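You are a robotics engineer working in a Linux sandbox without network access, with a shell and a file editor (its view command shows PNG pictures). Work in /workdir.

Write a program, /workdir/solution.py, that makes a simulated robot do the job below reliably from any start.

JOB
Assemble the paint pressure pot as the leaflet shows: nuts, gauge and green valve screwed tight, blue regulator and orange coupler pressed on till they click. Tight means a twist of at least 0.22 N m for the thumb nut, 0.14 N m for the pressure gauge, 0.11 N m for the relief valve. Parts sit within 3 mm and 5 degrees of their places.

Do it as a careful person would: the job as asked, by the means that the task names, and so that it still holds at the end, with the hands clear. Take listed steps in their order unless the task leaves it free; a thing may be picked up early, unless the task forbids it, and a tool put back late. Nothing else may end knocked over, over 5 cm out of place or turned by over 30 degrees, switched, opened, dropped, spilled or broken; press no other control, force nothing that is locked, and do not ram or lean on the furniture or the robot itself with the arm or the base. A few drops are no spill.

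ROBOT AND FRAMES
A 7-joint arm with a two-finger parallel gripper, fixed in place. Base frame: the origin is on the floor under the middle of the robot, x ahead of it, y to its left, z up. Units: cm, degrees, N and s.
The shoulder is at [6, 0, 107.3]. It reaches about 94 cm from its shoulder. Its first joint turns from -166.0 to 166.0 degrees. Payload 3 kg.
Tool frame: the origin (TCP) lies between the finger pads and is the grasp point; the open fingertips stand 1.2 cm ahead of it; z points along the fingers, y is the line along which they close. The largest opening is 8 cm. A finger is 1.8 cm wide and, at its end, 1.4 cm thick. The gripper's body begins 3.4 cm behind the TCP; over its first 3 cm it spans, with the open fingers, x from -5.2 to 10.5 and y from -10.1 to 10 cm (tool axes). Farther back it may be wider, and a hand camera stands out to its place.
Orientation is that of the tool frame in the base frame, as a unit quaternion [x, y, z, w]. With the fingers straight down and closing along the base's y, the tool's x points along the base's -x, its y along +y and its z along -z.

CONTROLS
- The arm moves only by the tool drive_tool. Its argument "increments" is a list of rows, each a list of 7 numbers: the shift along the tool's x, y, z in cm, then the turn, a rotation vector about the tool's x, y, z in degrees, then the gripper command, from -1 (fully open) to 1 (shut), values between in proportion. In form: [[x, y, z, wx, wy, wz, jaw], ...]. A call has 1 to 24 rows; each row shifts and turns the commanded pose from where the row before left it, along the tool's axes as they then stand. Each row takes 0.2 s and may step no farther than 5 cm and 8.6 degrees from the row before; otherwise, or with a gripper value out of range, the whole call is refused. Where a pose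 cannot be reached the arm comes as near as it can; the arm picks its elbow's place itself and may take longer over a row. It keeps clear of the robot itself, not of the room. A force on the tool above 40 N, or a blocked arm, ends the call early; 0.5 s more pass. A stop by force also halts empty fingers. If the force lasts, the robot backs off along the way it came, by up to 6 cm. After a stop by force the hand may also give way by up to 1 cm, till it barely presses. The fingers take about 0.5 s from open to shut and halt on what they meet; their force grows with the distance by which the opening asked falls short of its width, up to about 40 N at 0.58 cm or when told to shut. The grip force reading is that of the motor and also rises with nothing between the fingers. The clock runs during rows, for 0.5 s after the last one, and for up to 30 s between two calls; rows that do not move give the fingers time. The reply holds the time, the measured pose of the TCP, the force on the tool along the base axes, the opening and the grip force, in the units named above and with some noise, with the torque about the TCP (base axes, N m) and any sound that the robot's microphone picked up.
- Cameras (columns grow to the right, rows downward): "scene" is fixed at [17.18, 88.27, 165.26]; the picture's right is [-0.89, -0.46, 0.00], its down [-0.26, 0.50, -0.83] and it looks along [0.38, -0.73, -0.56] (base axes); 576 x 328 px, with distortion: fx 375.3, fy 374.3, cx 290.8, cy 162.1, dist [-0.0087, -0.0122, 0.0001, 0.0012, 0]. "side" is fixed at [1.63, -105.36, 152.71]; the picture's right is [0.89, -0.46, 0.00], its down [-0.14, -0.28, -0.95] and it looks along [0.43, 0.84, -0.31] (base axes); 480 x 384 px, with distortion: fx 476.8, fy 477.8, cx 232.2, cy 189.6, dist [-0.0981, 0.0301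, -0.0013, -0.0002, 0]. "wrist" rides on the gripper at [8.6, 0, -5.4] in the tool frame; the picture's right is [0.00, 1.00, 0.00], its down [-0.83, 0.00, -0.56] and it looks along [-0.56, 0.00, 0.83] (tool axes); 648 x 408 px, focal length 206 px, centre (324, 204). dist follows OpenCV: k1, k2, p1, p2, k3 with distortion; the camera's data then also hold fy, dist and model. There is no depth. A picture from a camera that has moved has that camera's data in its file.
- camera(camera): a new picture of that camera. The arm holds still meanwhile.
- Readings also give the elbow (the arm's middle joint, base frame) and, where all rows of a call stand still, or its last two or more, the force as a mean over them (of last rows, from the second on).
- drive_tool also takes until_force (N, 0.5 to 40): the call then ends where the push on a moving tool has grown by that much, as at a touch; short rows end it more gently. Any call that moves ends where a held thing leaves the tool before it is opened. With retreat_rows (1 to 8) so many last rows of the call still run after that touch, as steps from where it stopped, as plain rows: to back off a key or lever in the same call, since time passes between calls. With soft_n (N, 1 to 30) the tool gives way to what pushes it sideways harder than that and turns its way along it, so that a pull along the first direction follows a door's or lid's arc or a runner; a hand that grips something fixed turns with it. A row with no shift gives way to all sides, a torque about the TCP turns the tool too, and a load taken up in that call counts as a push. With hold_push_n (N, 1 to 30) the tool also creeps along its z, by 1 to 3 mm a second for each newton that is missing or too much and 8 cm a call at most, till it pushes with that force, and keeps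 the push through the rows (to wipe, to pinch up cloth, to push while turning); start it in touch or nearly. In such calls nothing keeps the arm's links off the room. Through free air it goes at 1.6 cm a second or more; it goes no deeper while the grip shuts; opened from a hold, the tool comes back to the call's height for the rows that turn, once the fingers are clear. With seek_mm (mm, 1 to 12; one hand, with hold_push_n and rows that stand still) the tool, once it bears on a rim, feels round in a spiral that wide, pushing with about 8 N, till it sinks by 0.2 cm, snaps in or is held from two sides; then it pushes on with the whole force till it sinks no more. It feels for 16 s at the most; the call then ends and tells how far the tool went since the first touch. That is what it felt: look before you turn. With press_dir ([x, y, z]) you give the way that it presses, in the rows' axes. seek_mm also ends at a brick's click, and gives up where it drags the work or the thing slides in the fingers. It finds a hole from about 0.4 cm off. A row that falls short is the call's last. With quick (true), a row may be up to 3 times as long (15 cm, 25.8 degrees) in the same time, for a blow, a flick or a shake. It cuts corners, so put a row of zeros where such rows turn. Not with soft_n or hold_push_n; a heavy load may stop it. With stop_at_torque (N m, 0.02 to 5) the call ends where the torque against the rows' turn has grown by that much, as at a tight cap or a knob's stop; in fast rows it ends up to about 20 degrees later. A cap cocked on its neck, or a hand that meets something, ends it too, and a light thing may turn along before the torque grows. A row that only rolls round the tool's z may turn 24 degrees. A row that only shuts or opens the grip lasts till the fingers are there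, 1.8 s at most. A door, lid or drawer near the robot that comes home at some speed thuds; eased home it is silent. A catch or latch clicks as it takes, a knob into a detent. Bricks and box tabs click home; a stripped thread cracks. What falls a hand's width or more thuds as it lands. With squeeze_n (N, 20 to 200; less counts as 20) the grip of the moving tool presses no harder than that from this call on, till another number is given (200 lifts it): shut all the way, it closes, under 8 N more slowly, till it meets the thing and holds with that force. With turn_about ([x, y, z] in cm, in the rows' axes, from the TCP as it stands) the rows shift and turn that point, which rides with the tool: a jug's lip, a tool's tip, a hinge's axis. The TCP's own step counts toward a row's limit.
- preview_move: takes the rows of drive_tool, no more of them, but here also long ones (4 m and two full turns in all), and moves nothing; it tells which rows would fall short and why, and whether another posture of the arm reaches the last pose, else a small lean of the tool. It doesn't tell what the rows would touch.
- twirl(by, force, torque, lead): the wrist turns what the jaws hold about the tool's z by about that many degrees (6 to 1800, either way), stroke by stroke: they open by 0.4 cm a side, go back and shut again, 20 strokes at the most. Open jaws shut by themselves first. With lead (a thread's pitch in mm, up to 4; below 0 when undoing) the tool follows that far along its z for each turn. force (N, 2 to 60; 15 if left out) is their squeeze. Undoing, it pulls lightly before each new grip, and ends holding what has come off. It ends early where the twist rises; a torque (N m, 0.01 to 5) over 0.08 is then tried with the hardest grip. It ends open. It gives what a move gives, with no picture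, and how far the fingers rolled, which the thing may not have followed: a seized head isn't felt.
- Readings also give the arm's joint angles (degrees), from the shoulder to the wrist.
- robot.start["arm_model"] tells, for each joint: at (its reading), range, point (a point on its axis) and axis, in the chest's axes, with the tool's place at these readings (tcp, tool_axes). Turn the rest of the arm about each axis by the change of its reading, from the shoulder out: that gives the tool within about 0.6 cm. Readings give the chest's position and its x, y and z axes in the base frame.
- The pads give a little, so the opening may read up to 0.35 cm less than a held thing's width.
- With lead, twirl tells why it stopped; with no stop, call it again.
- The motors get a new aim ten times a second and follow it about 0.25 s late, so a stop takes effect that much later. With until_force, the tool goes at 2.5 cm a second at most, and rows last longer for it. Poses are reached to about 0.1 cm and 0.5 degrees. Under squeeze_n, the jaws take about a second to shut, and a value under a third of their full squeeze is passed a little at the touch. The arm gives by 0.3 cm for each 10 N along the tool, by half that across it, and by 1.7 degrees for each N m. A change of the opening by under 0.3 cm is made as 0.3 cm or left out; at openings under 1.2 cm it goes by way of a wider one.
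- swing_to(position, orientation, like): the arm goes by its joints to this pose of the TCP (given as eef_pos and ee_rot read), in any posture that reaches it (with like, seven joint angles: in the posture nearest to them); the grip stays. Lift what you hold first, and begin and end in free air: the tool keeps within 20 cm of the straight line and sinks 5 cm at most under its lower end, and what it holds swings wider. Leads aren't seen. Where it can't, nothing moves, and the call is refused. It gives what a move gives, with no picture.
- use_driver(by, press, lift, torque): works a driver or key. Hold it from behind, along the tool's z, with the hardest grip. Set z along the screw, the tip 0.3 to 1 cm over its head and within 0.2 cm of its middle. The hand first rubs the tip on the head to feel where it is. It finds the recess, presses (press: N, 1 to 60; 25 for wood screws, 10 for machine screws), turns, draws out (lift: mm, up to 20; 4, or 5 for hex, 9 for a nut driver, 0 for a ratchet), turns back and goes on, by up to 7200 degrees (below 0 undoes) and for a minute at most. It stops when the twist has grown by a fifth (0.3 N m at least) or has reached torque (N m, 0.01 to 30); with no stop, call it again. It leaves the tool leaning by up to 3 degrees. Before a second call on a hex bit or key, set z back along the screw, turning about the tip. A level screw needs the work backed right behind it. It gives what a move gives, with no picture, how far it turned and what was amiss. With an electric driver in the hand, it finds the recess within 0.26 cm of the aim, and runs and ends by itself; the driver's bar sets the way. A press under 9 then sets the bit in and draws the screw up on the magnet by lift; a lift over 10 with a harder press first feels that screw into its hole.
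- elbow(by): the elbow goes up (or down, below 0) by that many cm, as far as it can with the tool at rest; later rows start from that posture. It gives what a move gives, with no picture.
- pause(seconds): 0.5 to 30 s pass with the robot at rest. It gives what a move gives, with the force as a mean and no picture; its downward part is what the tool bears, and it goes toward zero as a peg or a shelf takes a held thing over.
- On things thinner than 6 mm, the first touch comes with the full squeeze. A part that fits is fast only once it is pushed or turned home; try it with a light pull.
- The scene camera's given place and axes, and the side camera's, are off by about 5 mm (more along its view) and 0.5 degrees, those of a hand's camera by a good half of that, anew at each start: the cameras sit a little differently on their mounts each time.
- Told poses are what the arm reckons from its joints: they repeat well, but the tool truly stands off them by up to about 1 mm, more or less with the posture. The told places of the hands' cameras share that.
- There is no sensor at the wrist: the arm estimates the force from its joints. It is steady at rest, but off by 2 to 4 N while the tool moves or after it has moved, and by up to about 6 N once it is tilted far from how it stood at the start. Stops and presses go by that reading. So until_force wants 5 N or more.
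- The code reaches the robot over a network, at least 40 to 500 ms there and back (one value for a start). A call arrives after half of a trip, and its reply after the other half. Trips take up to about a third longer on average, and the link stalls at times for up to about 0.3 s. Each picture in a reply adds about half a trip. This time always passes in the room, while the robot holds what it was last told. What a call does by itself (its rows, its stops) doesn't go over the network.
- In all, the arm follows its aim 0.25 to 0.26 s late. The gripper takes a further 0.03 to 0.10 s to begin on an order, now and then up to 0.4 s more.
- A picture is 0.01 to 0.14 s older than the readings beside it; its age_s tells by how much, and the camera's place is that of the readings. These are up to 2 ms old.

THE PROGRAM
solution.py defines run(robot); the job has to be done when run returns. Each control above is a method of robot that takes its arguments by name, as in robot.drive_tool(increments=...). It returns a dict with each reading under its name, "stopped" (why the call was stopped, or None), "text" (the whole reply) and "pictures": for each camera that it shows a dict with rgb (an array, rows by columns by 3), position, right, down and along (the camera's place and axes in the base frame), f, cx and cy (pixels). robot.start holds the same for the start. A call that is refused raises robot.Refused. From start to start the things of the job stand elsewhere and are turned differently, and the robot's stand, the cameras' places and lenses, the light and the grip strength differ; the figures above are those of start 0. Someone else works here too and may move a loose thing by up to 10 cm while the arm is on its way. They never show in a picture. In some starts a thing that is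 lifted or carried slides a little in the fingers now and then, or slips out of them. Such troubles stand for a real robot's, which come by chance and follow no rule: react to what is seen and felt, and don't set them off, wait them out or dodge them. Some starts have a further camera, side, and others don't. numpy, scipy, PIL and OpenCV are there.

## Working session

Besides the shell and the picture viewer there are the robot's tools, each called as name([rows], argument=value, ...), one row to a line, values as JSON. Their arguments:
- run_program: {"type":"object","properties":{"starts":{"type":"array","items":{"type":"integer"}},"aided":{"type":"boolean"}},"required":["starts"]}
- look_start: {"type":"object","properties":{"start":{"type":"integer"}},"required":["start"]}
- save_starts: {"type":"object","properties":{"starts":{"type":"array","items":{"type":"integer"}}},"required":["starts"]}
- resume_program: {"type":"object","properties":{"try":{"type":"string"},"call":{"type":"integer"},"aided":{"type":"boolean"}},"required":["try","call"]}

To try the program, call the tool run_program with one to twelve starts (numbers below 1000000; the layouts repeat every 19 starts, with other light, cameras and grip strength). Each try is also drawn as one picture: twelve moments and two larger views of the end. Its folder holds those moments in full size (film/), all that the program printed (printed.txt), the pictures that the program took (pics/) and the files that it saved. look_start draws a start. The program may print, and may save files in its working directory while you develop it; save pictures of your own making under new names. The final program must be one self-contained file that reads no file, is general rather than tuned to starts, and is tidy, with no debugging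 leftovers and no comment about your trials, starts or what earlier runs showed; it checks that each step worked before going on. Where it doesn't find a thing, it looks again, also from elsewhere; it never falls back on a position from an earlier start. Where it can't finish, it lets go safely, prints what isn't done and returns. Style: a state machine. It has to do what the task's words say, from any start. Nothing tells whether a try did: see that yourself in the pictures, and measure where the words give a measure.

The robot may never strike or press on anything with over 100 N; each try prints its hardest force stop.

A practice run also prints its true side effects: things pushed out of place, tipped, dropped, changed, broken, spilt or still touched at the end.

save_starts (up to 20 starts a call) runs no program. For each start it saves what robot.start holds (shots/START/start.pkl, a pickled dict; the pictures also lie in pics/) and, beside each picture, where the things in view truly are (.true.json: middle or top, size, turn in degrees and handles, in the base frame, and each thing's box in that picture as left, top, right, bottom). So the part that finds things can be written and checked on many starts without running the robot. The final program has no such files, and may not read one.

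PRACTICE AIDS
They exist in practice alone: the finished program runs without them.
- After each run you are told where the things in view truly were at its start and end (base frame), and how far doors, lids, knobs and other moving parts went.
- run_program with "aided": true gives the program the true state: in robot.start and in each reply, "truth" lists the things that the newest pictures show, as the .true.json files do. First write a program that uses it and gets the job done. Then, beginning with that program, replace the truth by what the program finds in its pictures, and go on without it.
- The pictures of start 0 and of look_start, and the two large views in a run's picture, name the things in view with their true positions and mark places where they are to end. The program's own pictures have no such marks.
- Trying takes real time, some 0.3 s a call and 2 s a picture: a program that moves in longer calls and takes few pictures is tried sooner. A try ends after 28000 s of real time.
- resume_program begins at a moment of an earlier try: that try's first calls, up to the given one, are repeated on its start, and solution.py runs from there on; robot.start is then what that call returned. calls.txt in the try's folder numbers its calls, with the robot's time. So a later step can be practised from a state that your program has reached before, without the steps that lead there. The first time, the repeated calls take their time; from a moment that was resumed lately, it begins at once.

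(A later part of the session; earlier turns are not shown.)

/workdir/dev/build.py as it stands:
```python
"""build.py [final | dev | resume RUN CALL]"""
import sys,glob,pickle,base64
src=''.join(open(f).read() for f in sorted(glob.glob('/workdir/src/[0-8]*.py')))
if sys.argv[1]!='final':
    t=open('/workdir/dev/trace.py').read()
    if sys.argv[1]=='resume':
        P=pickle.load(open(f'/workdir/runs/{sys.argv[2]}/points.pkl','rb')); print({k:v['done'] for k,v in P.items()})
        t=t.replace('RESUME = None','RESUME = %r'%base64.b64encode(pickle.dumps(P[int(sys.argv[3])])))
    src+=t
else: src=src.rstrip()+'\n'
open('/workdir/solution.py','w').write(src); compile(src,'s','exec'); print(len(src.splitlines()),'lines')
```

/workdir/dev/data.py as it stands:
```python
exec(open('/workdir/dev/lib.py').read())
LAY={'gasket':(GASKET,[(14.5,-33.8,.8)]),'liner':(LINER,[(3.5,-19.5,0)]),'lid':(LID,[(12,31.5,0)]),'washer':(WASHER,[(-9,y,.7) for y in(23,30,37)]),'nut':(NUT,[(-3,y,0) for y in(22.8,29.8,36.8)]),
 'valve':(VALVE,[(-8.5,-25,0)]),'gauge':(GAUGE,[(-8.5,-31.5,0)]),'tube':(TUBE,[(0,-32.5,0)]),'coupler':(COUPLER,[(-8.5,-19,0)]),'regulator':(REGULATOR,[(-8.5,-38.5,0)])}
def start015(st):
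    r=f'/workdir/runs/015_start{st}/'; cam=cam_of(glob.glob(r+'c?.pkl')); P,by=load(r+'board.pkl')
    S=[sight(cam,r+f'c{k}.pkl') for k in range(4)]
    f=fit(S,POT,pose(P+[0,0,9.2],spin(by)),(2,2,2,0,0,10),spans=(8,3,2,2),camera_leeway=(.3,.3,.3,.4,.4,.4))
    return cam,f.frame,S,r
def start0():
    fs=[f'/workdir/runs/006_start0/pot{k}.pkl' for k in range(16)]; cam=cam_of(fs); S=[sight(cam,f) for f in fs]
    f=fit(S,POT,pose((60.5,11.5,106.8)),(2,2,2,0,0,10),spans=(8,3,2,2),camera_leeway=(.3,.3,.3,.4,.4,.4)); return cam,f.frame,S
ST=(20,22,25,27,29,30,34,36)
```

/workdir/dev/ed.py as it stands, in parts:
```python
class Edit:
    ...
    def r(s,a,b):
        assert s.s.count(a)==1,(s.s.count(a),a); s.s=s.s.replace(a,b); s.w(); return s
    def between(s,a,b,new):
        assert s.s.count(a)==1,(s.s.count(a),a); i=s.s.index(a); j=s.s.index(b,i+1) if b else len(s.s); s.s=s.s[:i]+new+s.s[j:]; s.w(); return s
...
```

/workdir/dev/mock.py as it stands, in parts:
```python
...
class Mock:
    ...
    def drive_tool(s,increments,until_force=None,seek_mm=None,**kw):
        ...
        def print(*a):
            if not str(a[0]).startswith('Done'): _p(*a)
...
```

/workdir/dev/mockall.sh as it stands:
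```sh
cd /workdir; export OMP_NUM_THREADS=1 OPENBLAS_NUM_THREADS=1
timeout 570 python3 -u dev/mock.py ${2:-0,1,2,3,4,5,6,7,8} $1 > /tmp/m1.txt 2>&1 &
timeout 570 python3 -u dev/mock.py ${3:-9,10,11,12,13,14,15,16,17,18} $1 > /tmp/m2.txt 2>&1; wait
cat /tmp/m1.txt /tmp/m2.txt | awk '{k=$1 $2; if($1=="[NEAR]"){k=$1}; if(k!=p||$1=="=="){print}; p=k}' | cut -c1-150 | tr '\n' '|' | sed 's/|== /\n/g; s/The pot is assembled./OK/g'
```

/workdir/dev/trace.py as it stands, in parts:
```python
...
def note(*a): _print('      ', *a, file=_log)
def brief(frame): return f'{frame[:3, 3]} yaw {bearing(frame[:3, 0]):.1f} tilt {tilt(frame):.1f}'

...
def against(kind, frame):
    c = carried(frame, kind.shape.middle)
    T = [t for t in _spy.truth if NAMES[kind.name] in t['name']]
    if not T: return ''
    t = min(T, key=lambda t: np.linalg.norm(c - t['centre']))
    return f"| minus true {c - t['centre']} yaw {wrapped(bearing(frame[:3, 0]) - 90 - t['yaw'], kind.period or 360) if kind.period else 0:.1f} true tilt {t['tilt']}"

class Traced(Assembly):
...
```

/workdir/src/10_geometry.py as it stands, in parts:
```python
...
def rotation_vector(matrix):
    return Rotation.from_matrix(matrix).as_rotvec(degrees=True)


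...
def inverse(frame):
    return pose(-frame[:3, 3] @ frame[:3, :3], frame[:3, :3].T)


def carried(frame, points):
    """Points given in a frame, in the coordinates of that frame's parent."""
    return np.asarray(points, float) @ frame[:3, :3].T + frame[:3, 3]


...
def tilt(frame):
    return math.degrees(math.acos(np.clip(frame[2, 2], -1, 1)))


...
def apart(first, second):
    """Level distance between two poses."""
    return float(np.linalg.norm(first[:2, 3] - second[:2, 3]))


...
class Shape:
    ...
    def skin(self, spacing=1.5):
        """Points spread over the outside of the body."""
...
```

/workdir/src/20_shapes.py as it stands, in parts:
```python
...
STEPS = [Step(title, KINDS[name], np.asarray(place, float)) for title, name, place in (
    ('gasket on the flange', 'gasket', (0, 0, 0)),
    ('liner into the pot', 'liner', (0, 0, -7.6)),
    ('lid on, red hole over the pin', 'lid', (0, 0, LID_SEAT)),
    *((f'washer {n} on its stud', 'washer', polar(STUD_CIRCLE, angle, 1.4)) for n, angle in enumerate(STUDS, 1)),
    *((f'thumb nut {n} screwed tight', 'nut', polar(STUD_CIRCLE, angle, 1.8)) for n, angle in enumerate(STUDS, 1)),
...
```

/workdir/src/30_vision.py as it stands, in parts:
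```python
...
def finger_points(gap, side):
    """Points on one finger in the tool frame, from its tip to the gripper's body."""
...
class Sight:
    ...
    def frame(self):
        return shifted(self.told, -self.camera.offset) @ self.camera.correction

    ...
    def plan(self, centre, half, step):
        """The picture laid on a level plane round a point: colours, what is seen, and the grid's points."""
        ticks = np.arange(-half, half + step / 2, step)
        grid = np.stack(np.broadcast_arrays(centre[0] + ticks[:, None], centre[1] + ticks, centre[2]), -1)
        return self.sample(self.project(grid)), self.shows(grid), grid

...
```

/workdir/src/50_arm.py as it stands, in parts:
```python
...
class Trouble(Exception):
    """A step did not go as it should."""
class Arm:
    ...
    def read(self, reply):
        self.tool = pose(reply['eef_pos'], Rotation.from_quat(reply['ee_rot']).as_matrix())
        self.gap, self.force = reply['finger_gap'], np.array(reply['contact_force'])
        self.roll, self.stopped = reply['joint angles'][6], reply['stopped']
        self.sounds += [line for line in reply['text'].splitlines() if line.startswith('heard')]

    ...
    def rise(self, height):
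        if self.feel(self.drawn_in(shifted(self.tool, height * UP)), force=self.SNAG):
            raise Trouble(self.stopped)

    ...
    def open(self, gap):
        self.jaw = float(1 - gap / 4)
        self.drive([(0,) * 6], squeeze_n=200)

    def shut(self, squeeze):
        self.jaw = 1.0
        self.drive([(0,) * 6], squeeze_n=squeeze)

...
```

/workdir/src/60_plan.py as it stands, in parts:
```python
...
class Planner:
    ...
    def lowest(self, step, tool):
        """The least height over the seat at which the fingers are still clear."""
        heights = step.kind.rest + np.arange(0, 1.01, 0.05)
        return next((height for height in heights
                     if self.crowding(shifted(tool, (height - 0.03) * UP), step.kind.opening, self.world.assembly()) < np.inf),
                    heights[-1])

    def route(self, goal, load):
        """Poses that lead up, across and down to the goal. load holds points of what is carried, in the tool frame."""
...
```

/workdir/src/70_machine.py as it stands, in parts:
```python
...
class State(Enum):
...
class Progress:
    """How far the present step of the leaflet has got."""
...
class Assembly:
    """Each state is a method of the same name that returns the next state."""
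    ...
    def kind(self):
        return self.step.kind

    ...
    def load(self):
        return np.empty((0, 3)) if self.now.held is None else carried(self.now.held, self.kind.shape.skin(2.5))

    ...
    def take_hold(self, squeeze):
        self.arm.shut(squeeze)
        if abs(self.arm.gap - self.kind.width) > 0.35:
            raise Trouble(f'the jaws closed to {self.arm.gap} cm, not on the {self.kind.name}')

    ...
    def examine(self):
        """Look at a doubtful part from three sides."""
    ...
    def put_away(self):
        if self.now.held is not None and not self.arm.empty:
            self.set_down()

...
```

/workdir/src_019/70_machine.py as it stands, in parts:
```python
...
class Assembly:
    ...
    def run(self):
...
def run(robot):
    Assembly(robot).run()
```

```bash
cd /workdir; bash dev/mockall.sh 1 0,1,2,3,4,5,6,7 8,9,10,11,12,13,14,15
```

```text
== layout 0|   [drop] washer|CARRY: the held thing left the tool|   [drop] nut|CARRY: the held thing left the tool|   [moved] valve|OK|sim 1063 calls 435 pics 84 real 86 off []
layout 1|   [drop] washer|CARRY: the held thing left the tool|APPROACH: there is no room to grip the washer|   [moved] nut|   [drop] nut|CARRY: the held thing left the tool|   [moved] coupler|OK|sim 1054 calls 430 pics 85 real 84 off []
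layout 2|   [drop] washer|CARRY: the held thing left the tool|APPROACH: there is no room to grip the washer|Not done: washer 3 on its stud; thumb nut 1 screwed tight; thumb nut 2 screwed tight; thumb nut 3 screwed tight; green relief valve screwed tight; pre|sim 417 calls 147 pics 68 real 70 off []
layout 3|   [drop] washer|CARRY: the held thing left the tool|APPROACH: there is no room to grip the washer|   [drop] washer|CARRY: the held thing left the tool|APPROACH: there is no room to grip the washer|Not done: washer 2 on its stud; washer 3 on its stud; thumb nut 1 screwed tight; thumb nut 2 screwed tight; thumb nut 3 screwed tight; green relief va|sim 401 calls 138 pics 64 real 67 off []
layout 4|OK|sim 945 calls 389 pics 65 real 58 off []
layout 5|OK|sim 945 calls 390 pics 65 real 56 off []
layout 6|   [drop] washer|CARRY: the held thing left the tool|APPROACH: there is no room to grip the washer|   [moved] nut|   [drop] nut|CARRY: the held thing left the tool|OK|sim 1060 calls 430 pics 84 real 72 off []
layout 7|   [drop] washer|CARRY: the held thing left the tool|APPROACH: there is no room to grip the washer|   [moved] nut|   [drop] nut|CARRY: the held thing left the tool|   [moved] coupler
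layout 8|   [moved] nut|   [drop] nut|CARRY: the held thing left the tool|   [drop] nut|CARRY: the held thing left the tool|   [moved] valve|OK|sim 1021 calls 420 pics 79 real 78 off []
layout 9|OK|sim 944 calls 389 pics 65 real 57 off []
layout 10|   [drop] washer|CARRY: the held thing left the tool|APPROACH: there is no room to grip the washer|   [moved] nut|   [moved] valve|   [drop] regulator|CARRY: the held thing left the tool|OK|sim 1056 calls 429 pics 85 real 75 off []
layout 11|   [drop] washer|CARRY: the held thing left the tool|APPROACH: there is no room to grip the washer|   [moved] nut|   [drop] nut|CARRY: the held thing left the tool|   [moved] coupler|APPROACH: there is no room to grip the coupler|Not done: orange coupler clicked on; blue regulator clicked on|sim 1101 calls 422 pics 100 real 112 off []
layout 12|OK|sim 947 calls 389 pics 65 real 52 off []
layout 13|OK|sim 949 calls 389 pics 65 real 55 off []
layout 14|OK|sim 942 calls 389 pics 65 real 50 off []
layout 15|   [drop] nut|CARRY: the held thing left the tool|   [moved] nut|   [moved] valve|   [drop] regulator|CARRY: the held thing left the tool|APPROACH: there is no room to grip the regulator|
```

```bash
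cd /workdir; cat dev/mock.py; cat dev/lib.py; cat dev/ed.py
```

```text
"""Kinematic stand-in for checking logic and planning offline: python3 dev/mock.py layout [seed]"""
exec(open('/workdir/dev/data.py').read())
import json,copy
RGB=np.array([(150,50,42),(190,100,40),(175,135,45),(60,150,80),(45,75,150),(40,40,42),(153,142,135),(205,205,205),(45,45,45),(110,108,105),(150,140,133)],np.float32)
class Mock:
    class Refused(Exception): pass
    def __init__(s,st,seed=0):
        d=load(f'/workdir/shots/{st}/start.pkl'); s.rng=np.random.default_rng(seed); s.seed=seed
        T=json.load(open(f'/workdir/shots/{st}/pics/000_wrist.true.json'))['things']+json.load(open(f'/workdir/shots/{st}/pics/000_scene.true.json'))['things']
        t=[t for t in T if 'pot lid' in t['name'] or 'liner' in t['name']][0]; B=spin(t['yaw']+90)
        c=np.array(t['centre'])-B@((12,31.5,0) if 'lid' in t['name'] else (3.5,-19.5,0))
        s.w=World(pose((*c[:2],106.8),B)); s.w.loose=[Part(KINDS[n],s.w.board@pose(p)) for n,(sh,P) in LAY.items() for p in P]; s.w.note_stands()
        s.tool=pose(d['eef_pos'],Rotation.from_quat(d['ee_rot']).as_matrix()); s.mount=inverse(s.tool)@told_of(d['pictures']['wrist'])
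        s.gap=8.;s.t=0;s.calls=0;s.pics=0;s.held=None;s.turned={};s.snapped=set();s.start=d;s.arm=Arm(s);s.j7=s.arm.roll_at(s.tool);s.worst={};s.moves=2 if seed else 0;s.drops=2 if seed else 0
        s.start=dict(d,**s.reply()); s.start['pictures']=s.camera('wrist')['pictures']
    def reply(s,stopped=None,text=''):
        s.calls+=1;s.t+=0.8
        return {'eef_pos':s.tool[:3,3].round(2).tolist(),'ee_rot':Rotation.from_matrix(s.tool[:3,:3]).as_quat().round(4).tolist(),'finger_gap':s.gap,'contact_force':[0,0,0],'moment':[0,0,0],'joint angles':[0]*6+[s.j7],'stopped':stopped,'text':text,'t':s.t}
    def camera(s,camera):
        s.pics+=1;s.t+=0.6
        C=s.tool@s.mount; pic=dict(position=C[:3,3],right=C[:3,0],down=C[:3,1],along=C[:3,2],f=206.2,cx=324.,cy=204.,rgb=np.zeros((408,648,3),np.uint8))
        S=Sight(Camera(),pic,s.tool,s.gap); px=np.stack(np.meshgrid(np.arange(648),np.arange(408)),-1).reshape(-1,2).astype(float)
        dep,col=S.scan(s.w.bodies(),px); im=RGB[col]; L=[(p.kind.shape,p.frame) for p in s.w.loose if p.kind.name=='liner']; im[(col==SHADE)&(S.scan(L,px)[0]==dep)]=140; im[np.isinf(dep)]=(126,103,79); im=im.reshape(408,648,3); im[int(S.last_row)+10:]=200
        pic['rgb']=(cv2.GaussianBlur(im,(0,0),.6)+s.rng.normal(0,1.5,im.shape)).clip(0,255).astype(np.uint8); return {'pictures':{'wrist':pic}}
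    def seat_of(s,p):
        L=[st for st in STEPS if st.kind is p.kind and apart(s.w.seat(st),p.frame)<1.5]
        return s.w.seat(L[0]) if L else None
    def bottom(s,p):
        seat=s.seat_of(p);k=p.kind
        if seat is None:
            return s.w.floor+(k.stand.height if any(apart(s.w.board@pose(q),p.frame)<0.6 for q in LAY[k.name][1]) else 0)
        if apart(seat,p.frame)>0.15 and p.frame[2,3]>seat[2,3]+k.entry-0.2: return seat[2,3]+k.entry
        return seat[2,3]+(max(k.rest-k.thread.pitch*s.turned.get(p,0)/360,0) if k.thread else 0 if p in s.snapped else k.rest)
    def let_go(s):
        p=s.held[0]; p.frame=levelled(p.frame); p.frame[2,3]=s.bottom(p); s.held=None
    def drive_tool(s,increments,until_force=None,seek_mm=None,**kw):
        assert 1<=len(increments)<=24; text=''
        if seek_mm and s.held:
            p=s.held[0];seat=s.seat_of(p);d=seat[:3,3]-p.frame[:3,3];print('   [seek]',d.round(2));d[2]=-.2;s.tool=shifted(s.tool,d);p.frame=s.tool@s.held[1];s.t+=6;return s.reply('it sank')
        for r in increments:
            sh,tu=np.linalg.norm(r[:3]),np.linalg.norm(r[3:6]); pure=not any(r[:5])
            if sh>5 or tu>(24.001 if pure else 8.6) or abs(r[6])>1: raise s.Refused(f'row {r}')
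            new=s.tool@pose(r[:3],rotation(r[3:6])); s.t+=max(.2,sh/2.5 if until_force else 0)
            if s.arm.overreach(new)>1.3: print('   [SHORT]',new[:3,3]); return s.reply('fell short')
            j7=s.j7+wrapped(s.arm.roll_at(new)-s.j7)
            if not -209<j7<119: print('   [J7]',j7); return s.reply('fell short')
            if r[6]<1:
                if s.held: s.let_go()
                s.gap=4*(1-r[6])
            elif not s.held and s.gap>0:
                s.t+=.8;s.gap=0
                for p in s.w.loose:
                    l=carried(inverse(p.frame),s.tool[:3,3])
                    if abs(np.hypot(*l[:2])-p.kind.wall)<.7 and abs(l[2]-p.kind.grip)<.8: s.held=(p,inverse(s.tool)@p.frame);s.gap=p.kind.width
            stop=None
            if s.held:
                p=s.held[0];old=p.frame;p.frame=new@s.held[1];b=s.bottom(p);seat=s.seat_of(p)
                if p.kind.thread and seat is not None and p.frame[2,3]<seat[2,3]+p.kind.rest+.1 and abs(j7-s.j7)>2 or p in s.turned:
                    if abs(j7-s.j7)>2: s.turned[p]=s.turned.get(p,0)+j7-s.j7
                    if p in s.turned and until_force and p.frame[2,3]>b+.15: stop='force'
                elif p.frame[2,3]<b-.02:
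                    if until_force: stop='force'
                    elif p.frame[2,3]<b-.1: print('   [RAM]',p.kind.name,p.frame[2,3]-b)
                    new=shifted(new,(b-p.frame[2,3])*UP);p.frame=new@s.held[1]
                if stop and p in s.turned: p.frame=old;new=s.tool
                if s.drops and sh>2 and seat is None and p.kind.name!='tube' and s.rng.random()<.02 and s.w.clearance(carried(pose((*p.frame[:2,3],s.w.floor+1)),p.kind.shape.skin()),s.w.bodies(p)).min()>.9:
                    print('   [drop]',p.kind.name);s.drops-=1;s.let_go();s.gap=0;s.tool=new;s.j7=j7;return s.reply('the held thing left the tool')
            elif s.gap==0:
                for p in s.w.loose:
                    top=p.frame[2,3]+p.kind.shape.height+1.2
                    if p.kind.clicks and apart(p.frame,new)<1 and new[2,3]<top:
                        new[2,3]=top;stop='force'
                        if p not in s.snapped and until_force>25: s.snapped.add(p);text='heard: snap';p.frame[2,3]-=.1
            elif s.moves and sh>2:
                for p in s.w.loose:
                    if p.kind.stand.height==0 and p.kind.name!='tube' and s.seat_of(p) is None and apart(p.frame,new)<6 and s.rng.random()<.03:
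                        f=shifted(p.frame,polar(s.rng.uniform(5,10),s.rng.uniform(0,360)))
                        if s.w.on_board(f[:3,3],p.kind.shape.extent) and s.w.clearance(carried(shifted(f,UP),p.kind.shape.skin()),s.w.bodies(p)).min()>.95: p.frame=f;s.moves-=1;print('   [moved]',p.kind.name)
            s.tool=new;s.j7=j7
            grip=s.held[0] if s.held else None
            c=s.w.clearance(carried(new,np.vstack([HAND_BODY,finger_points(s.gap,1),finger_points(s.gap,-1)])),s.w.bodies(grip)).min()
            if c<0.03 and s.gap>0 or sh>1 and c<0.8: print('   [NEAR]',round(c,2),new[:3,3].round(1),round(sh,1),round(s.gap,1))
            if grip and sh>1:
                c=s.w.clearance(carried(grip.frame,grip.kind.shape.skin()),s.w.bodies(grip)).min()
                if c<0.6: print('   [LOAD NEAR]',grip.kind.name,round(c,2))
            if stop: return s.reply(stop,text)
        return s.reply(None,text)
    def twirl(s,by,force,torque,lead):
        p=min(s.turned,key=lambda p:apart(p.frame,s.tool)); need=360*p.kind.thread.turns-s.turned[p]; s.turned[p]+=min(by,need); s.t+=20; p.frame[2,3]=s.bottom(p); s.gap=p.kind.width+1.6
        return s.reply('the twist at the wrist rose to the torque asked for' if need<by else None)
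if __name__=='__main__':
    for st in sys.argv[1].split(','):
        T=time.time(); m=Mock(int(st),int(sys.argv[2]) if len(sys.argv)>2 else 0); print('== layout',st)
        import builtins
        _p=builtins.print
        def print(*a):
            if not str(a[0]).startswith('Done'): _p(*a)
        run(m); print('sim',round(m.t),'calls',m.calls,'pics',m.pics,'real',round(time.time()-T),'off',[(p.kind.name,(p.frame[:3,3]-m.seat_of(p)[:3,3]).round(2)) for p in m.w.loose if m.seat_of(p) is not None and np.linalg.norm(p.frame[:3,3]-m.seat_of(p)[:3,3])>.13])
import glob,pickle,sys,time,os
for _f in sorted(glob.glob('/workdir/src/[0-8]*.py')): exec(compile(open(_f).read(),_f,'exec'))
np.set_printoptions(precision=3,suppress=True,linewidth=170)
def load(f): return pickle.load(open(f,'rb'))
def told_of(pic): return pose(pic['position'],Rotation.from_matrix(np.array([pic['right'],pic['down'],pic['along']],float).T).as_matrix())
def frozen(c): c.learn=lambda *a:None; return c
def cam_of(files):
    c=Camera()
    for f in files:
        d=load(f); c.learn(pose(*d['pose'][:2]),told_of(d['pictures']['wrist']))
    return frozen(c)
def sight(cam,f):
    d=load(f); s=Sight(cam,d['pictures']['wrist'],None,d['pose'][2]); s.truth=d.get('truth',[]); s.name=f; s.raw=d['pictures']['wrist']['rgb']; return s
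def overlay(s,items,crop=None,k=3,mask=False,size=None):
    pts=np.vstack([s.project(carried(fr,sh.skin())) for sh,fr,_ in items]) if crop is None else None
    if crop is None:
        lo=np.clip(pts.min(0)-12,0,s.size-20); hi=np.clip(pts.max(0)+12,lo+20,s.size); crop=(*lo.astype(int),*hi.astype(int))
    l,t,r,b=crop
    if size: k=size/max(r-l,b-t)
    im=cv2.resize(np.ascontiguousarray(s.raw[t:b,l:r,::-1]),None,fx=k,fy=k,interpolation=cv2.INTER_CUBIC)
    P=lambda u:tuple(int(v) for v in ((u-(l,t)+0.5)*k).round())
    for sh,fr,oth in items:
        e=s.edges(sh,fr,oth,2); u=s.project(e.points); err=np.abs(((u-e.pixels)*e.normals).sum(1))
        for a,w,x in zip(u,e.weights,err): cv2.circle(im,P(a),1,(0,255,0) if w>0.2 and x<1.3 else (255,0,255),-1)
    if mask:
        m=s.fingers.copy(); m[int(s.last_row):]=1
        for c in cv2.findContours(m,cv2.RETR_LIST,cv2.CHAIN_APPROX_SIMPLE)[0]: cv2.polylines(im,[np.array([P(p[0]) for p in c])],True,(0,255,255))
    return np.ascontiguousarray(im[::-1,::-1])
def grid(ims,cols,out,labels=None):
    H=max(i.shape[0] for i in ims); W=max(i.shape[1] for i in ims); M=np.zeros((H*((len(ims)+cols-1)//cols),W*cols,3),np.uint8)
    for n,i in enumerate(ims):
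        y,x=n//cols*H,n%cols*W; M[y:y+i.shape[0],x:x+i.shape[1]]=i
        if labels: cv2.putText(M,labels[n],(x+2,y+12),0,0.42,(0,255,255))
    cv2.imwrite('/workdir/v/'+out,M)
import json
NAMES = dict(lid='pot lid', gasket='lid gasket', liner='pot liner', regulator='air regulator', gauge='pressure gauge', valve='relief valve', coupler='hose coupler', tube='pickup tube', nut='thumb nut', washer='brass washer')
def pic_of(png):
    j=json.load(open(png[:-3]+'json')); j['rgb']=np.ascontiguousarray(cv2.imread(png)[...,::-1]); return j
def shots(run):
    """dict call number -> Sight with .truth .state .snap .world"""
    run=glob.glob(f'/workdir/runs/{run}')[0]; S=load(run+'/shots.pkl'); P=[p for p in sorted(glob.glob(run+'/pics/*_wrist.png'),key=lambda p:int(os.path.basename(p).split('_')[0])) if not os.path.basename(p).startswith('000')]; out={}
    for d,p in zip(S,P[len(P)-len(S):]):
        pic=pic_of(p); n=d['snap']; cam=frozen(Camera()); cam.offset=n.get('offset',np.zeros(3)); cam.mount,cam.correction,cam.gains=n['mount'],n['correction'],n['gains']
        s=Sight(cam,pic,None,d['gap']); s.truth,s.state,s.snap,s.raw,s.n,s.world=d['truth'],d['state'],n,pic['rgb'],d['n'],None
        if n['pot'] is not None:
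            w=s.world=World(n['pot']); w.board=n['board']; w.done=STEPS[:n['done']]; w.furniture=[(Box(a,b),f) for a,b,f in n['furniture']]; w.loose=[Part(KINDS[k],f) for k,f,su in n['loose']]
            s.step=STEPS[min(n['done'],13)]
        out[d['n']]=s
    return out
def true_of(s,kind,near):
    T=[t for t in s.truth if NAMES[kind.name] in t['name']]
    return min(T,key=lambda t:np.linalg.norm(np.subtract(t['centre'],near))) if T else None
class Edit:
    def __init__(s,n):
        import glob; s.p=glob.glob(f'/workdir/src/{n}*.py')[0] if not n.startswith('/') else n; s.s=open(s.p).read()
    def r(s,a,b):
        assert s.s.count(a)==1,(s.s.count(a),a); s.s=s.s.replace(a,b); s.w(); return s
    def between(s,a,b,new):
        assert s.s.count(a)==1,(s.s.count(a),a); i=s.s.index(a); j=s.s.index(b,i+1) if b else len(s.s); s.s=s.s[:i]+new+s.s[j:]; s.w(); return s
    def w(s): open(s.p,'w').write(s.s)
```

```bash
cd /workdir; grep -n "skin())\[:, 2\]" src/*.py; python3 - <<'P'
exec(open('/workdir/dev/ed.py').read())
Edit('20').r('''    def core(self):''','''    def lowest(self, frame):
        """The height of the body's lowest point at a pose; its foot counts, though the edge is rounded."""
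        return min(carried(frame, self.skin())[:, 2].min(), frame[2, 3])

    def core(self):''')
Edit('40').r("lowest = carried(part.frame, kind.shape.skin())[:, 2].min()","lowest = kind.shape.lowest(part.frame)").r("over = carried(frame, shape.skin())[:, 2].min() - self.floor","over = shape.lowest(frame) - self.floor")
Edit('60').r('''        foot = min(carried(part.frame, kind.shape.skin())[:, 2].min(), part.frame[2, 3])
        needed = foot + 0.12 - carried(tool, finger_points(0, 1))[:, 2].min()''','''        needed = kind.shape.lowest(part.frame) + 0.12 - carried(tool, finger_points(0, 1))[:, 2].min()''')
P
cat > /tmp/dbg.py <<'P'
import sys
sys.argv=['x']
exec(open('/workdir/dev/mock.py').read().split("if __name__")[0])
import os
L,seed=int(os.environ['L']),int(os.environ['S'])
_ap=Assembly.approach
def ap(s):
    try: return _ap(s)
    except Trouble as t:
        w=s.world; B=inverse(w.board)
        print('PART',s.now.part.kind.name,(B@s.now.part.frame)[:3,3],tilt(s.now.part.frame),'| known',[(p.kind.name,(B@p.frame)[:3,3].round(1).tolist()) for p in w.loose if apart(p.frame,s.now.part.frame)<9],'| true',[(p.kind.name,(B@p.frame)[:3,3].round(1).tolist()) for p in m.w.loose if apart(p.frame,s.now.part.frame)<9])
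        pickle.dump((w.pot,w.board,len(w.done),[(p.kind.name,p.frame) for p in w.loose],w.loose.index(s.now.part)),open(f'/tmp/stuck{L}.pkl','wb'))
        if s.now.part.refusals>2: sys.exit()
        raise
Assembly.approach=ap
m=Mock(L,seed); run(m)
P
export OMP_NUM_THREADS=1; (L=11 S=1 timeout 280 python3 /tmp/dbg.py | grep -v Done: > /tmp/a.txt) & (L=15 S=1 timeout 280 python3 /tmp/dbg.py | grep -v Done: > /tmp/b.txt); wait; cut -c1-600 /tmp/a.txt /tmp/b.txt
```

```text
src/40_world.py:162:        lowest = carried(part.frame, kind.shape.skin())[:, 2].min()
src/40_world.py:187:        over = carried(frame, shape.skin())[:, 2].min() - self.floor
src/60_plan.py:50:        foot = min(carried(part.frame, kind.shape.skin())[:, 2].min(), part.frame[2, 3])
   [drop] washer
CARRY: the held thing left the tool
PART washer [-4.711 17.243 -0.053] 0.0 | known [('nut', [-3.0, 22.8, 0.0]), ('washer', [-4.7, 17.2, -0.1])] | true [('washer', [-4.7, 17.2, 0.0]), ('nut', [-3.0, 22.8, 0.0])]
APPROACH: there is no room to grip the washer
PART washer [-4.707 17.244 -0.056] 0.0 | known [('nut', [-3.0, 22.8, 0.0]), ('washer', [-4.7, 17.2, -0.1])] | true [('washer', [-4.7, 17.2, 0.0]), ('nut', [-3.0, 22.8, 0.0])]
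APPROACH: there is no room to grip the washer
   [moved] nut
   [drop] nut
CARRY: the held thing left the tool
   [moved] coupler
PART coupler [ -2.61 -11.15   0.  ] 0.0 | known [('coupler', [-2.6, -11.1, 0.0])] | true [('washer', [-4.1, -7.0, 10.6]), ('nut', [-4.0, -7.1, 11.0]), ('coupler', [-2.6, -11.2, 0.0])]
APPROACH: there is no room to grip the coupler
PART coupler [ -2.604 -11.142  -0.061] 0.0 | known [('coupler', [-2.6, -11.1, -0.1])] | true [('washer', [-4.1, -7.0, 10.6]), ('nut', [-4.0, -7.1, 11.0]), ('coupler', [-2.6, -11.2, 0.0])]
APPROACH: there is no room to grip the coupler
PART coupler [ -2.609 -11.141  -0.062] 0.0 | known [('coupler', [-2.6, -11.1, -0.1])] | true [('washer', [-4.1, -7.0, 10.6]), ('nut', [-4.0, -7.1, 11.0]), ('coupler', [-2.6, -11.2, 0.0])]
   [drop] nut
CARRY: the held thing left the tool
   [moved] nut
   [moved] valve
   [drop] regulator
CARRY: the held thing left the tool
PART regulator [  0.362 -10.346  -0.027] 0.0 | known [('regulator', [0.4, -10.3, -0.0])] | true [('washer', [-4.1, -7.0, 10.6]), ('nut', [-4.1, -7.0, 11.0]), ('regulator', [0.4, -10.3, 0.0])]
APPROACH: there is no room to grip the regulator
PART regulator [  0.36  -10.347  -0.018] 0.0 | known [('regulator', [0.4, -10.3, -0.0])] | true [('washer', [-4.1, -7.0, 10.6]), ('nut', [-4.1, -7.0, 11.0]), ('regulator', [0.4, -10.3, 0.0])]
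APPROACH: there is no room to grip the regulator
PART regulator [  0.358 -10.343  -0.021] 0.0 | known [('regulator', [0.4, -10.3, -0.0])] | true [('washer', [-4.1, -7.0, 10.6]), ('nut', [-4.1, -7.0, 11.0]), ('regulator', [0.4, -10.3, 0.0])]Traceback (most recent call last):
  File "<stdin>", line 2, in <module>
  File "<string>", line 5, in r
AssertionError: (0, '    def core(self):')
```

```bash
cd /workdir; python3 - <<'P'
exec(open('/workdir/dev/ed.py').read())
Edit('10').r('''    def core(self):''','''    def lowest(self, frame):
        """The height of the body's lowest point at a pose; its foot counts, though the edge is rounded."""
        return min(carried(frame, self.skin())[:, 2].min(), frame[2, 3])

    def core(self):''')
Edit('40').r("lowest = carried(part.frame, kind.shape.skin())[:, 2].min()","lowest = kind.shape.lowest(part.frame)").r("over = carried(frame, shape.skin())[:, 2].min() - self.floor","over = shape.lowest(frame) - self.floor")
Edit('60').r('''        foot = min(carried(part.frame, kind.shape.skin())[:, 2].min(), part.frame[2, 3])
        needed = foot + 0.12 - carried(tool, finger_points(0, 1))[:, 2].min()''','''        needed = kind.shape.lowest(part.frame) + 0.12 - carried(tool, finger_points(0, 1))[:, 2].min()''')
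P
export OMP_NUM_THREADS=1; (L=2 S=1 timeout 280 python3 /tmp/dbg.py | grep -v Done: > /tmp/a.txt) & (L=3 S=1 timeout 280 python3 /tmp/dbg.py | grep -v Done: > /tmp/b.txt); wait; cut -c1-600 /tmp/a.txt /tmp/b.txt; ls runs; grep -h -i "moved\|left the tool" runs/01[89]*/printed.txt | head
```

```text
   [drop] washer
CARRY: the held thing left the tool
PART washer [-0.446 11.492 -0.008] 0.0 | known [('washer', [-0.4, 11.5, -0.0])] | true [('washer', [-0.4, 11.5, 0.0])]
APPROACH: there is no room to grip the washer
PART washer [-0.447 11.491 -0.009] 0.0 | known [('washer', [-0.4, 11.5, -0.0])] | true [('washer', [-0.4, 11.5, 0.0])]
APPROACH: there is no room to grip the washer
PART washer [-0.451 11.486  0.   ] 0.0 | known [('washer', [-0.5, 11.5, 0.0])] | true [('washer', [-0.4, 11.5, 0.0])]
   [drop] washer
CARRY: the held thing left the tool
PART washer [-0.457 11.492 -0.01 ] 0.0 | known [('washer', [-0.5, 11.5, -0.0])] | true [('washer', [-0.5, 11.5, 0.0])]
APPROACH: there is no room to grip the washer
PART washer [-0.456 11.492 -0.01 ] 0.0 | known [('washer', [-0.5, 11.5, -0.0])] | true [('washer', [-0.5, 11.5, 0.0])]
APPROACH: there is no room to grip the washer
PART washer [-0.447 11.478  0.   ] 0.0 | known [('washer', [-0.4, 11.5, 0.0])] | true [('washer', [-0.5, 11.5, 0.0])]
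002_start1
003_start0
004_start0
005_start0
006_start0
007_start0
008_start0
009_start0
010_start0
011_start0
012_start0
013_start0
014_start0
015_start20
015_start22
015_start25
015_start27
015_start29
015_start30
015_start34
015_start36
016_start0
017_start38
017_start39
017_start40
017_start42
017_start43
017_start45
017_start46
017_start47
018_start0
018_start50
018_start53
018_start60
019_start57
019_start58
019_start59
019_start61
019_start62
019_start63
019_start64
019_start65
020_start57
020_start62
020_start64
411 CARRY: stopped in row 9: the held thing left the tool; the commanded p
```

```bash
cd /workdir; cat > dev/drop.py <<'P'


# practice only: let parts fall on the way, to try the recovery
SHORT = True
ALWAYS, SOME, COUNT, LEAST_R = ['tube'], ['nut', 'valve', 'gauge', 'coupler', 'regulator', 'washer', 'liner', 'gasket', 'lid'], 4, 16
WEIGHT = np.array([3, 3, 3, 3, 3, 1, 1.5, 1, 1.0])
_travel = Traced.travel
def _dropping(s, goal):
    arm = s.arm
    if s.at != 'carry' or s.kind.name not in s.victims: return _travel(s, goal)
    s.victims.remove(s.kind.name)
    path = [arm.tool]
    for g in [*s.plan.route(goal, s.load()), goal]: path += arm.between(path[-1], g, arm.STEP)
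    far = [i for i, p in enumerate(path[:22]) if i > 0 and apart(p @ s.now.held, s.world.pot) > LEAST_R + s.kind.shape.extent + 4] or [1]
    cut = far[int(len(far) * s.rng.random() ** 0.6)]
    moves = [inverse(a) @ b for a, b in zip(path, path[1:])][:cut + 1]
    rows = [[*map(float, m[:3, 3]), *map(float, rotation_vector(m[:3, :3])), 1.0 if i < cut - 1 else 1 - (s.kind.opening + 1) / 4] for i, m in enumerate(moves)]
    arm.read(s.robot.drive_tool(increments=rows + [[0] * 6 + rows[-1][6:]] * 2))
    arm.shut(200)
    raise Trouble(f'practice drop of the {s.kind.name}')
Traced.travel = _dropping
_init = Traced.__init__
def _new(s, robot):
    _init(s, robot)
    s.rng = np.random.default_rng(int(robot.start['pictures']['wrist']['rgb'].sum()))
    s.victims = ALWAYS + list(s.rng.choice(SOME, COUNT, False, WEIGHT / WEIGHT.sum()))
    if SHORT: STEPS[:] = [st for st in STEPS if not any(d in st.title for d in '23') and (st.kind.name != 'liner' or 'liner' in s.victims)]
Traced.__init__ = _new
_finish = Traced.finish
def _skip(s):
    if s.world and s.left and s.kind.name != 'lid':
        name = s.kind.name; print('SKIP', name)
        try: s.put_away()
        except Trouble: pass
        STEPS[len(s.world.done):] = [st for st in s.left if st.kind.name not in (name, 'coupler' if name == 'tube' else '')]
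        s.now = Progress(); s.arm.open(4); s.arm.rise(3)
        return State.CHOOSE
    return _finish(s)
Traced.finish = _skip
P
python3 - <<'P'
exec(open('/workdir/dev/ed.py').read())
Edit('/workdir/dev/build.py').r("    src+=t\n","    src+=t\n    if sys.argv[1]=='drop': src+=open('/workdir/dev/drop.py').read()\n")
t=Edit('/workdir/dev/trace.py')
t.r('''    def seated(s, sight, *a):''','''    def examine(s):
        before = s.now.part; result = super().examine(); parts = [p for p in s.world.loose if p.kind is s.kind]
        note('examined', brief(before.frame), '=>', *[f'{p.sure} {carried(inverse(s.world.board), p.middle)} tilt {tilt(p.frame):.0f} {against(p.kind, p.frame)};' for p in parts if not p.sure or np.linalg.norm(p.middle - before.middle) < 6])
        return result
    def seated(s, sight, *a):''')
Edit('70').r('''        self.take_hold(kind.squeeze)
        held = inverse''','''        self.take_hold(kind.squeeze)
        held = inverse''')
P
python3 dev/build.py drop; sed -n 1,200p runs/019_start58/log.txt | grep -n "#5[5-9]\|#6[0-4]" | cut -c1-330
```

```text
1924 lines
97:       #55 picture
99:== grasp lid on, red hole over the pin (after #55, t 93, cpu 8)
100:       #56 t94 drive n3 d[-0.58 -0.65  5.04] r[-0.  0. -0.] j-0.11 -> [72.44, 43.07, 105.51] F [0.7, -1.1, -2.9] M [0.21, 0.16, 0.01] gap 4.49 J7 -30.6 
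101:       #57 picture
103:       #58 t96 drive n7 d[ 0.47 -0.05  3.3 ] r[ 0. -0. -0.] j-0.11 until_force=7 -> [72.45, 42.97, 102.17] F [0.7, -0.2, -1.8] M [0.05, 0.25, 0.1] gap 4.49 J7 -31.4 
104:       #59 t98 drive n4 d[0.03 0.02 0.58] r[-0. -0.  0.] j-0.11 until_force=7 -> [72.51, 42.99, 101.64] F [0.5, 0.2, -0.6] M [-0.01, 0.15, 0.26] gap 4.49 J7 -31.5 
105:       #60 t98 drive n1 d[0. 0. 0.] r[0. 0. 0.] j1.00 squeeze_n=200 -> [72.46, 42.96, 101.67] F [0.9, 0.4, -1.0] M [0.11, 0.08, 0.26] gap 3.06 J7 -31.1 stopped in row 1: the force on the tool passed its limit at 40 N (the readings are from after the stop); the commanded pose is now the measured one
106:       #61 t100 drive n8 d[-0.55 -0.01 -3.96] r[-0.  0.  0.] j1.00 until_force=13 -> [72.48, 42.95, 105.67] F [0.2, 0.1, -7.3] M [-0.06, 0.14, -0.18] gap 2.94 J7 -30.4 
107:== carry lid on, red hole over the pin (after #61, t 100, cpu 8)
108:       #62 t104 drive n16 d[ 31.69  -5.34 -13.94] r[ 0. -0.  0.] j1.00 -> [60.36, 11.5, 115.16] F [0.5, 1.2, -7.2] M [-0.08, 0.26, -0.06] gap 2.94 J7 -51.3 
109:       #63 picture
112:== insert lid on, red hole over the pin (after #63, t 104, cpu 8)
113:       #64 t106 drive n2 d[ 0.02 -0.14  0.35] r[-1.  0. -8.] j1.00 until_force=7 -> [60.5, 11.48, 114.82] F [-0.8, -0.4, -6.7] M [-0.01, 0.01, 0.1] gap 2.94 J7 -59.0 
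```

```bash
cd /workdir; python3 - <<'P'
exec(open('/workdir/dev/ed.py').read())
Edit('70').r('''        self.arm.shut(squeeze)
        if abs(self.arm.gap - self.kind.width) > 0.35:
            raise Trouble(f'the jaws closed to {self.arm.gap} cm, not on the {self.kind.name}')
''','''        """Close the jaws gently, and harder only once they are on the part."""
        self.arm.shut(min(squeeze, 30))
        if abs(self.arm.gap - self.kind.width) > 0.35:
            raise Trouble(f'the jaws closed to {self.arm.gap} cm, not on the {self.kind.name}')
        if squeeze > 30:
            self.arm.shut(squeeze)
''')
P
python3 dev/build.py drop
```

```text
1927 lines
```

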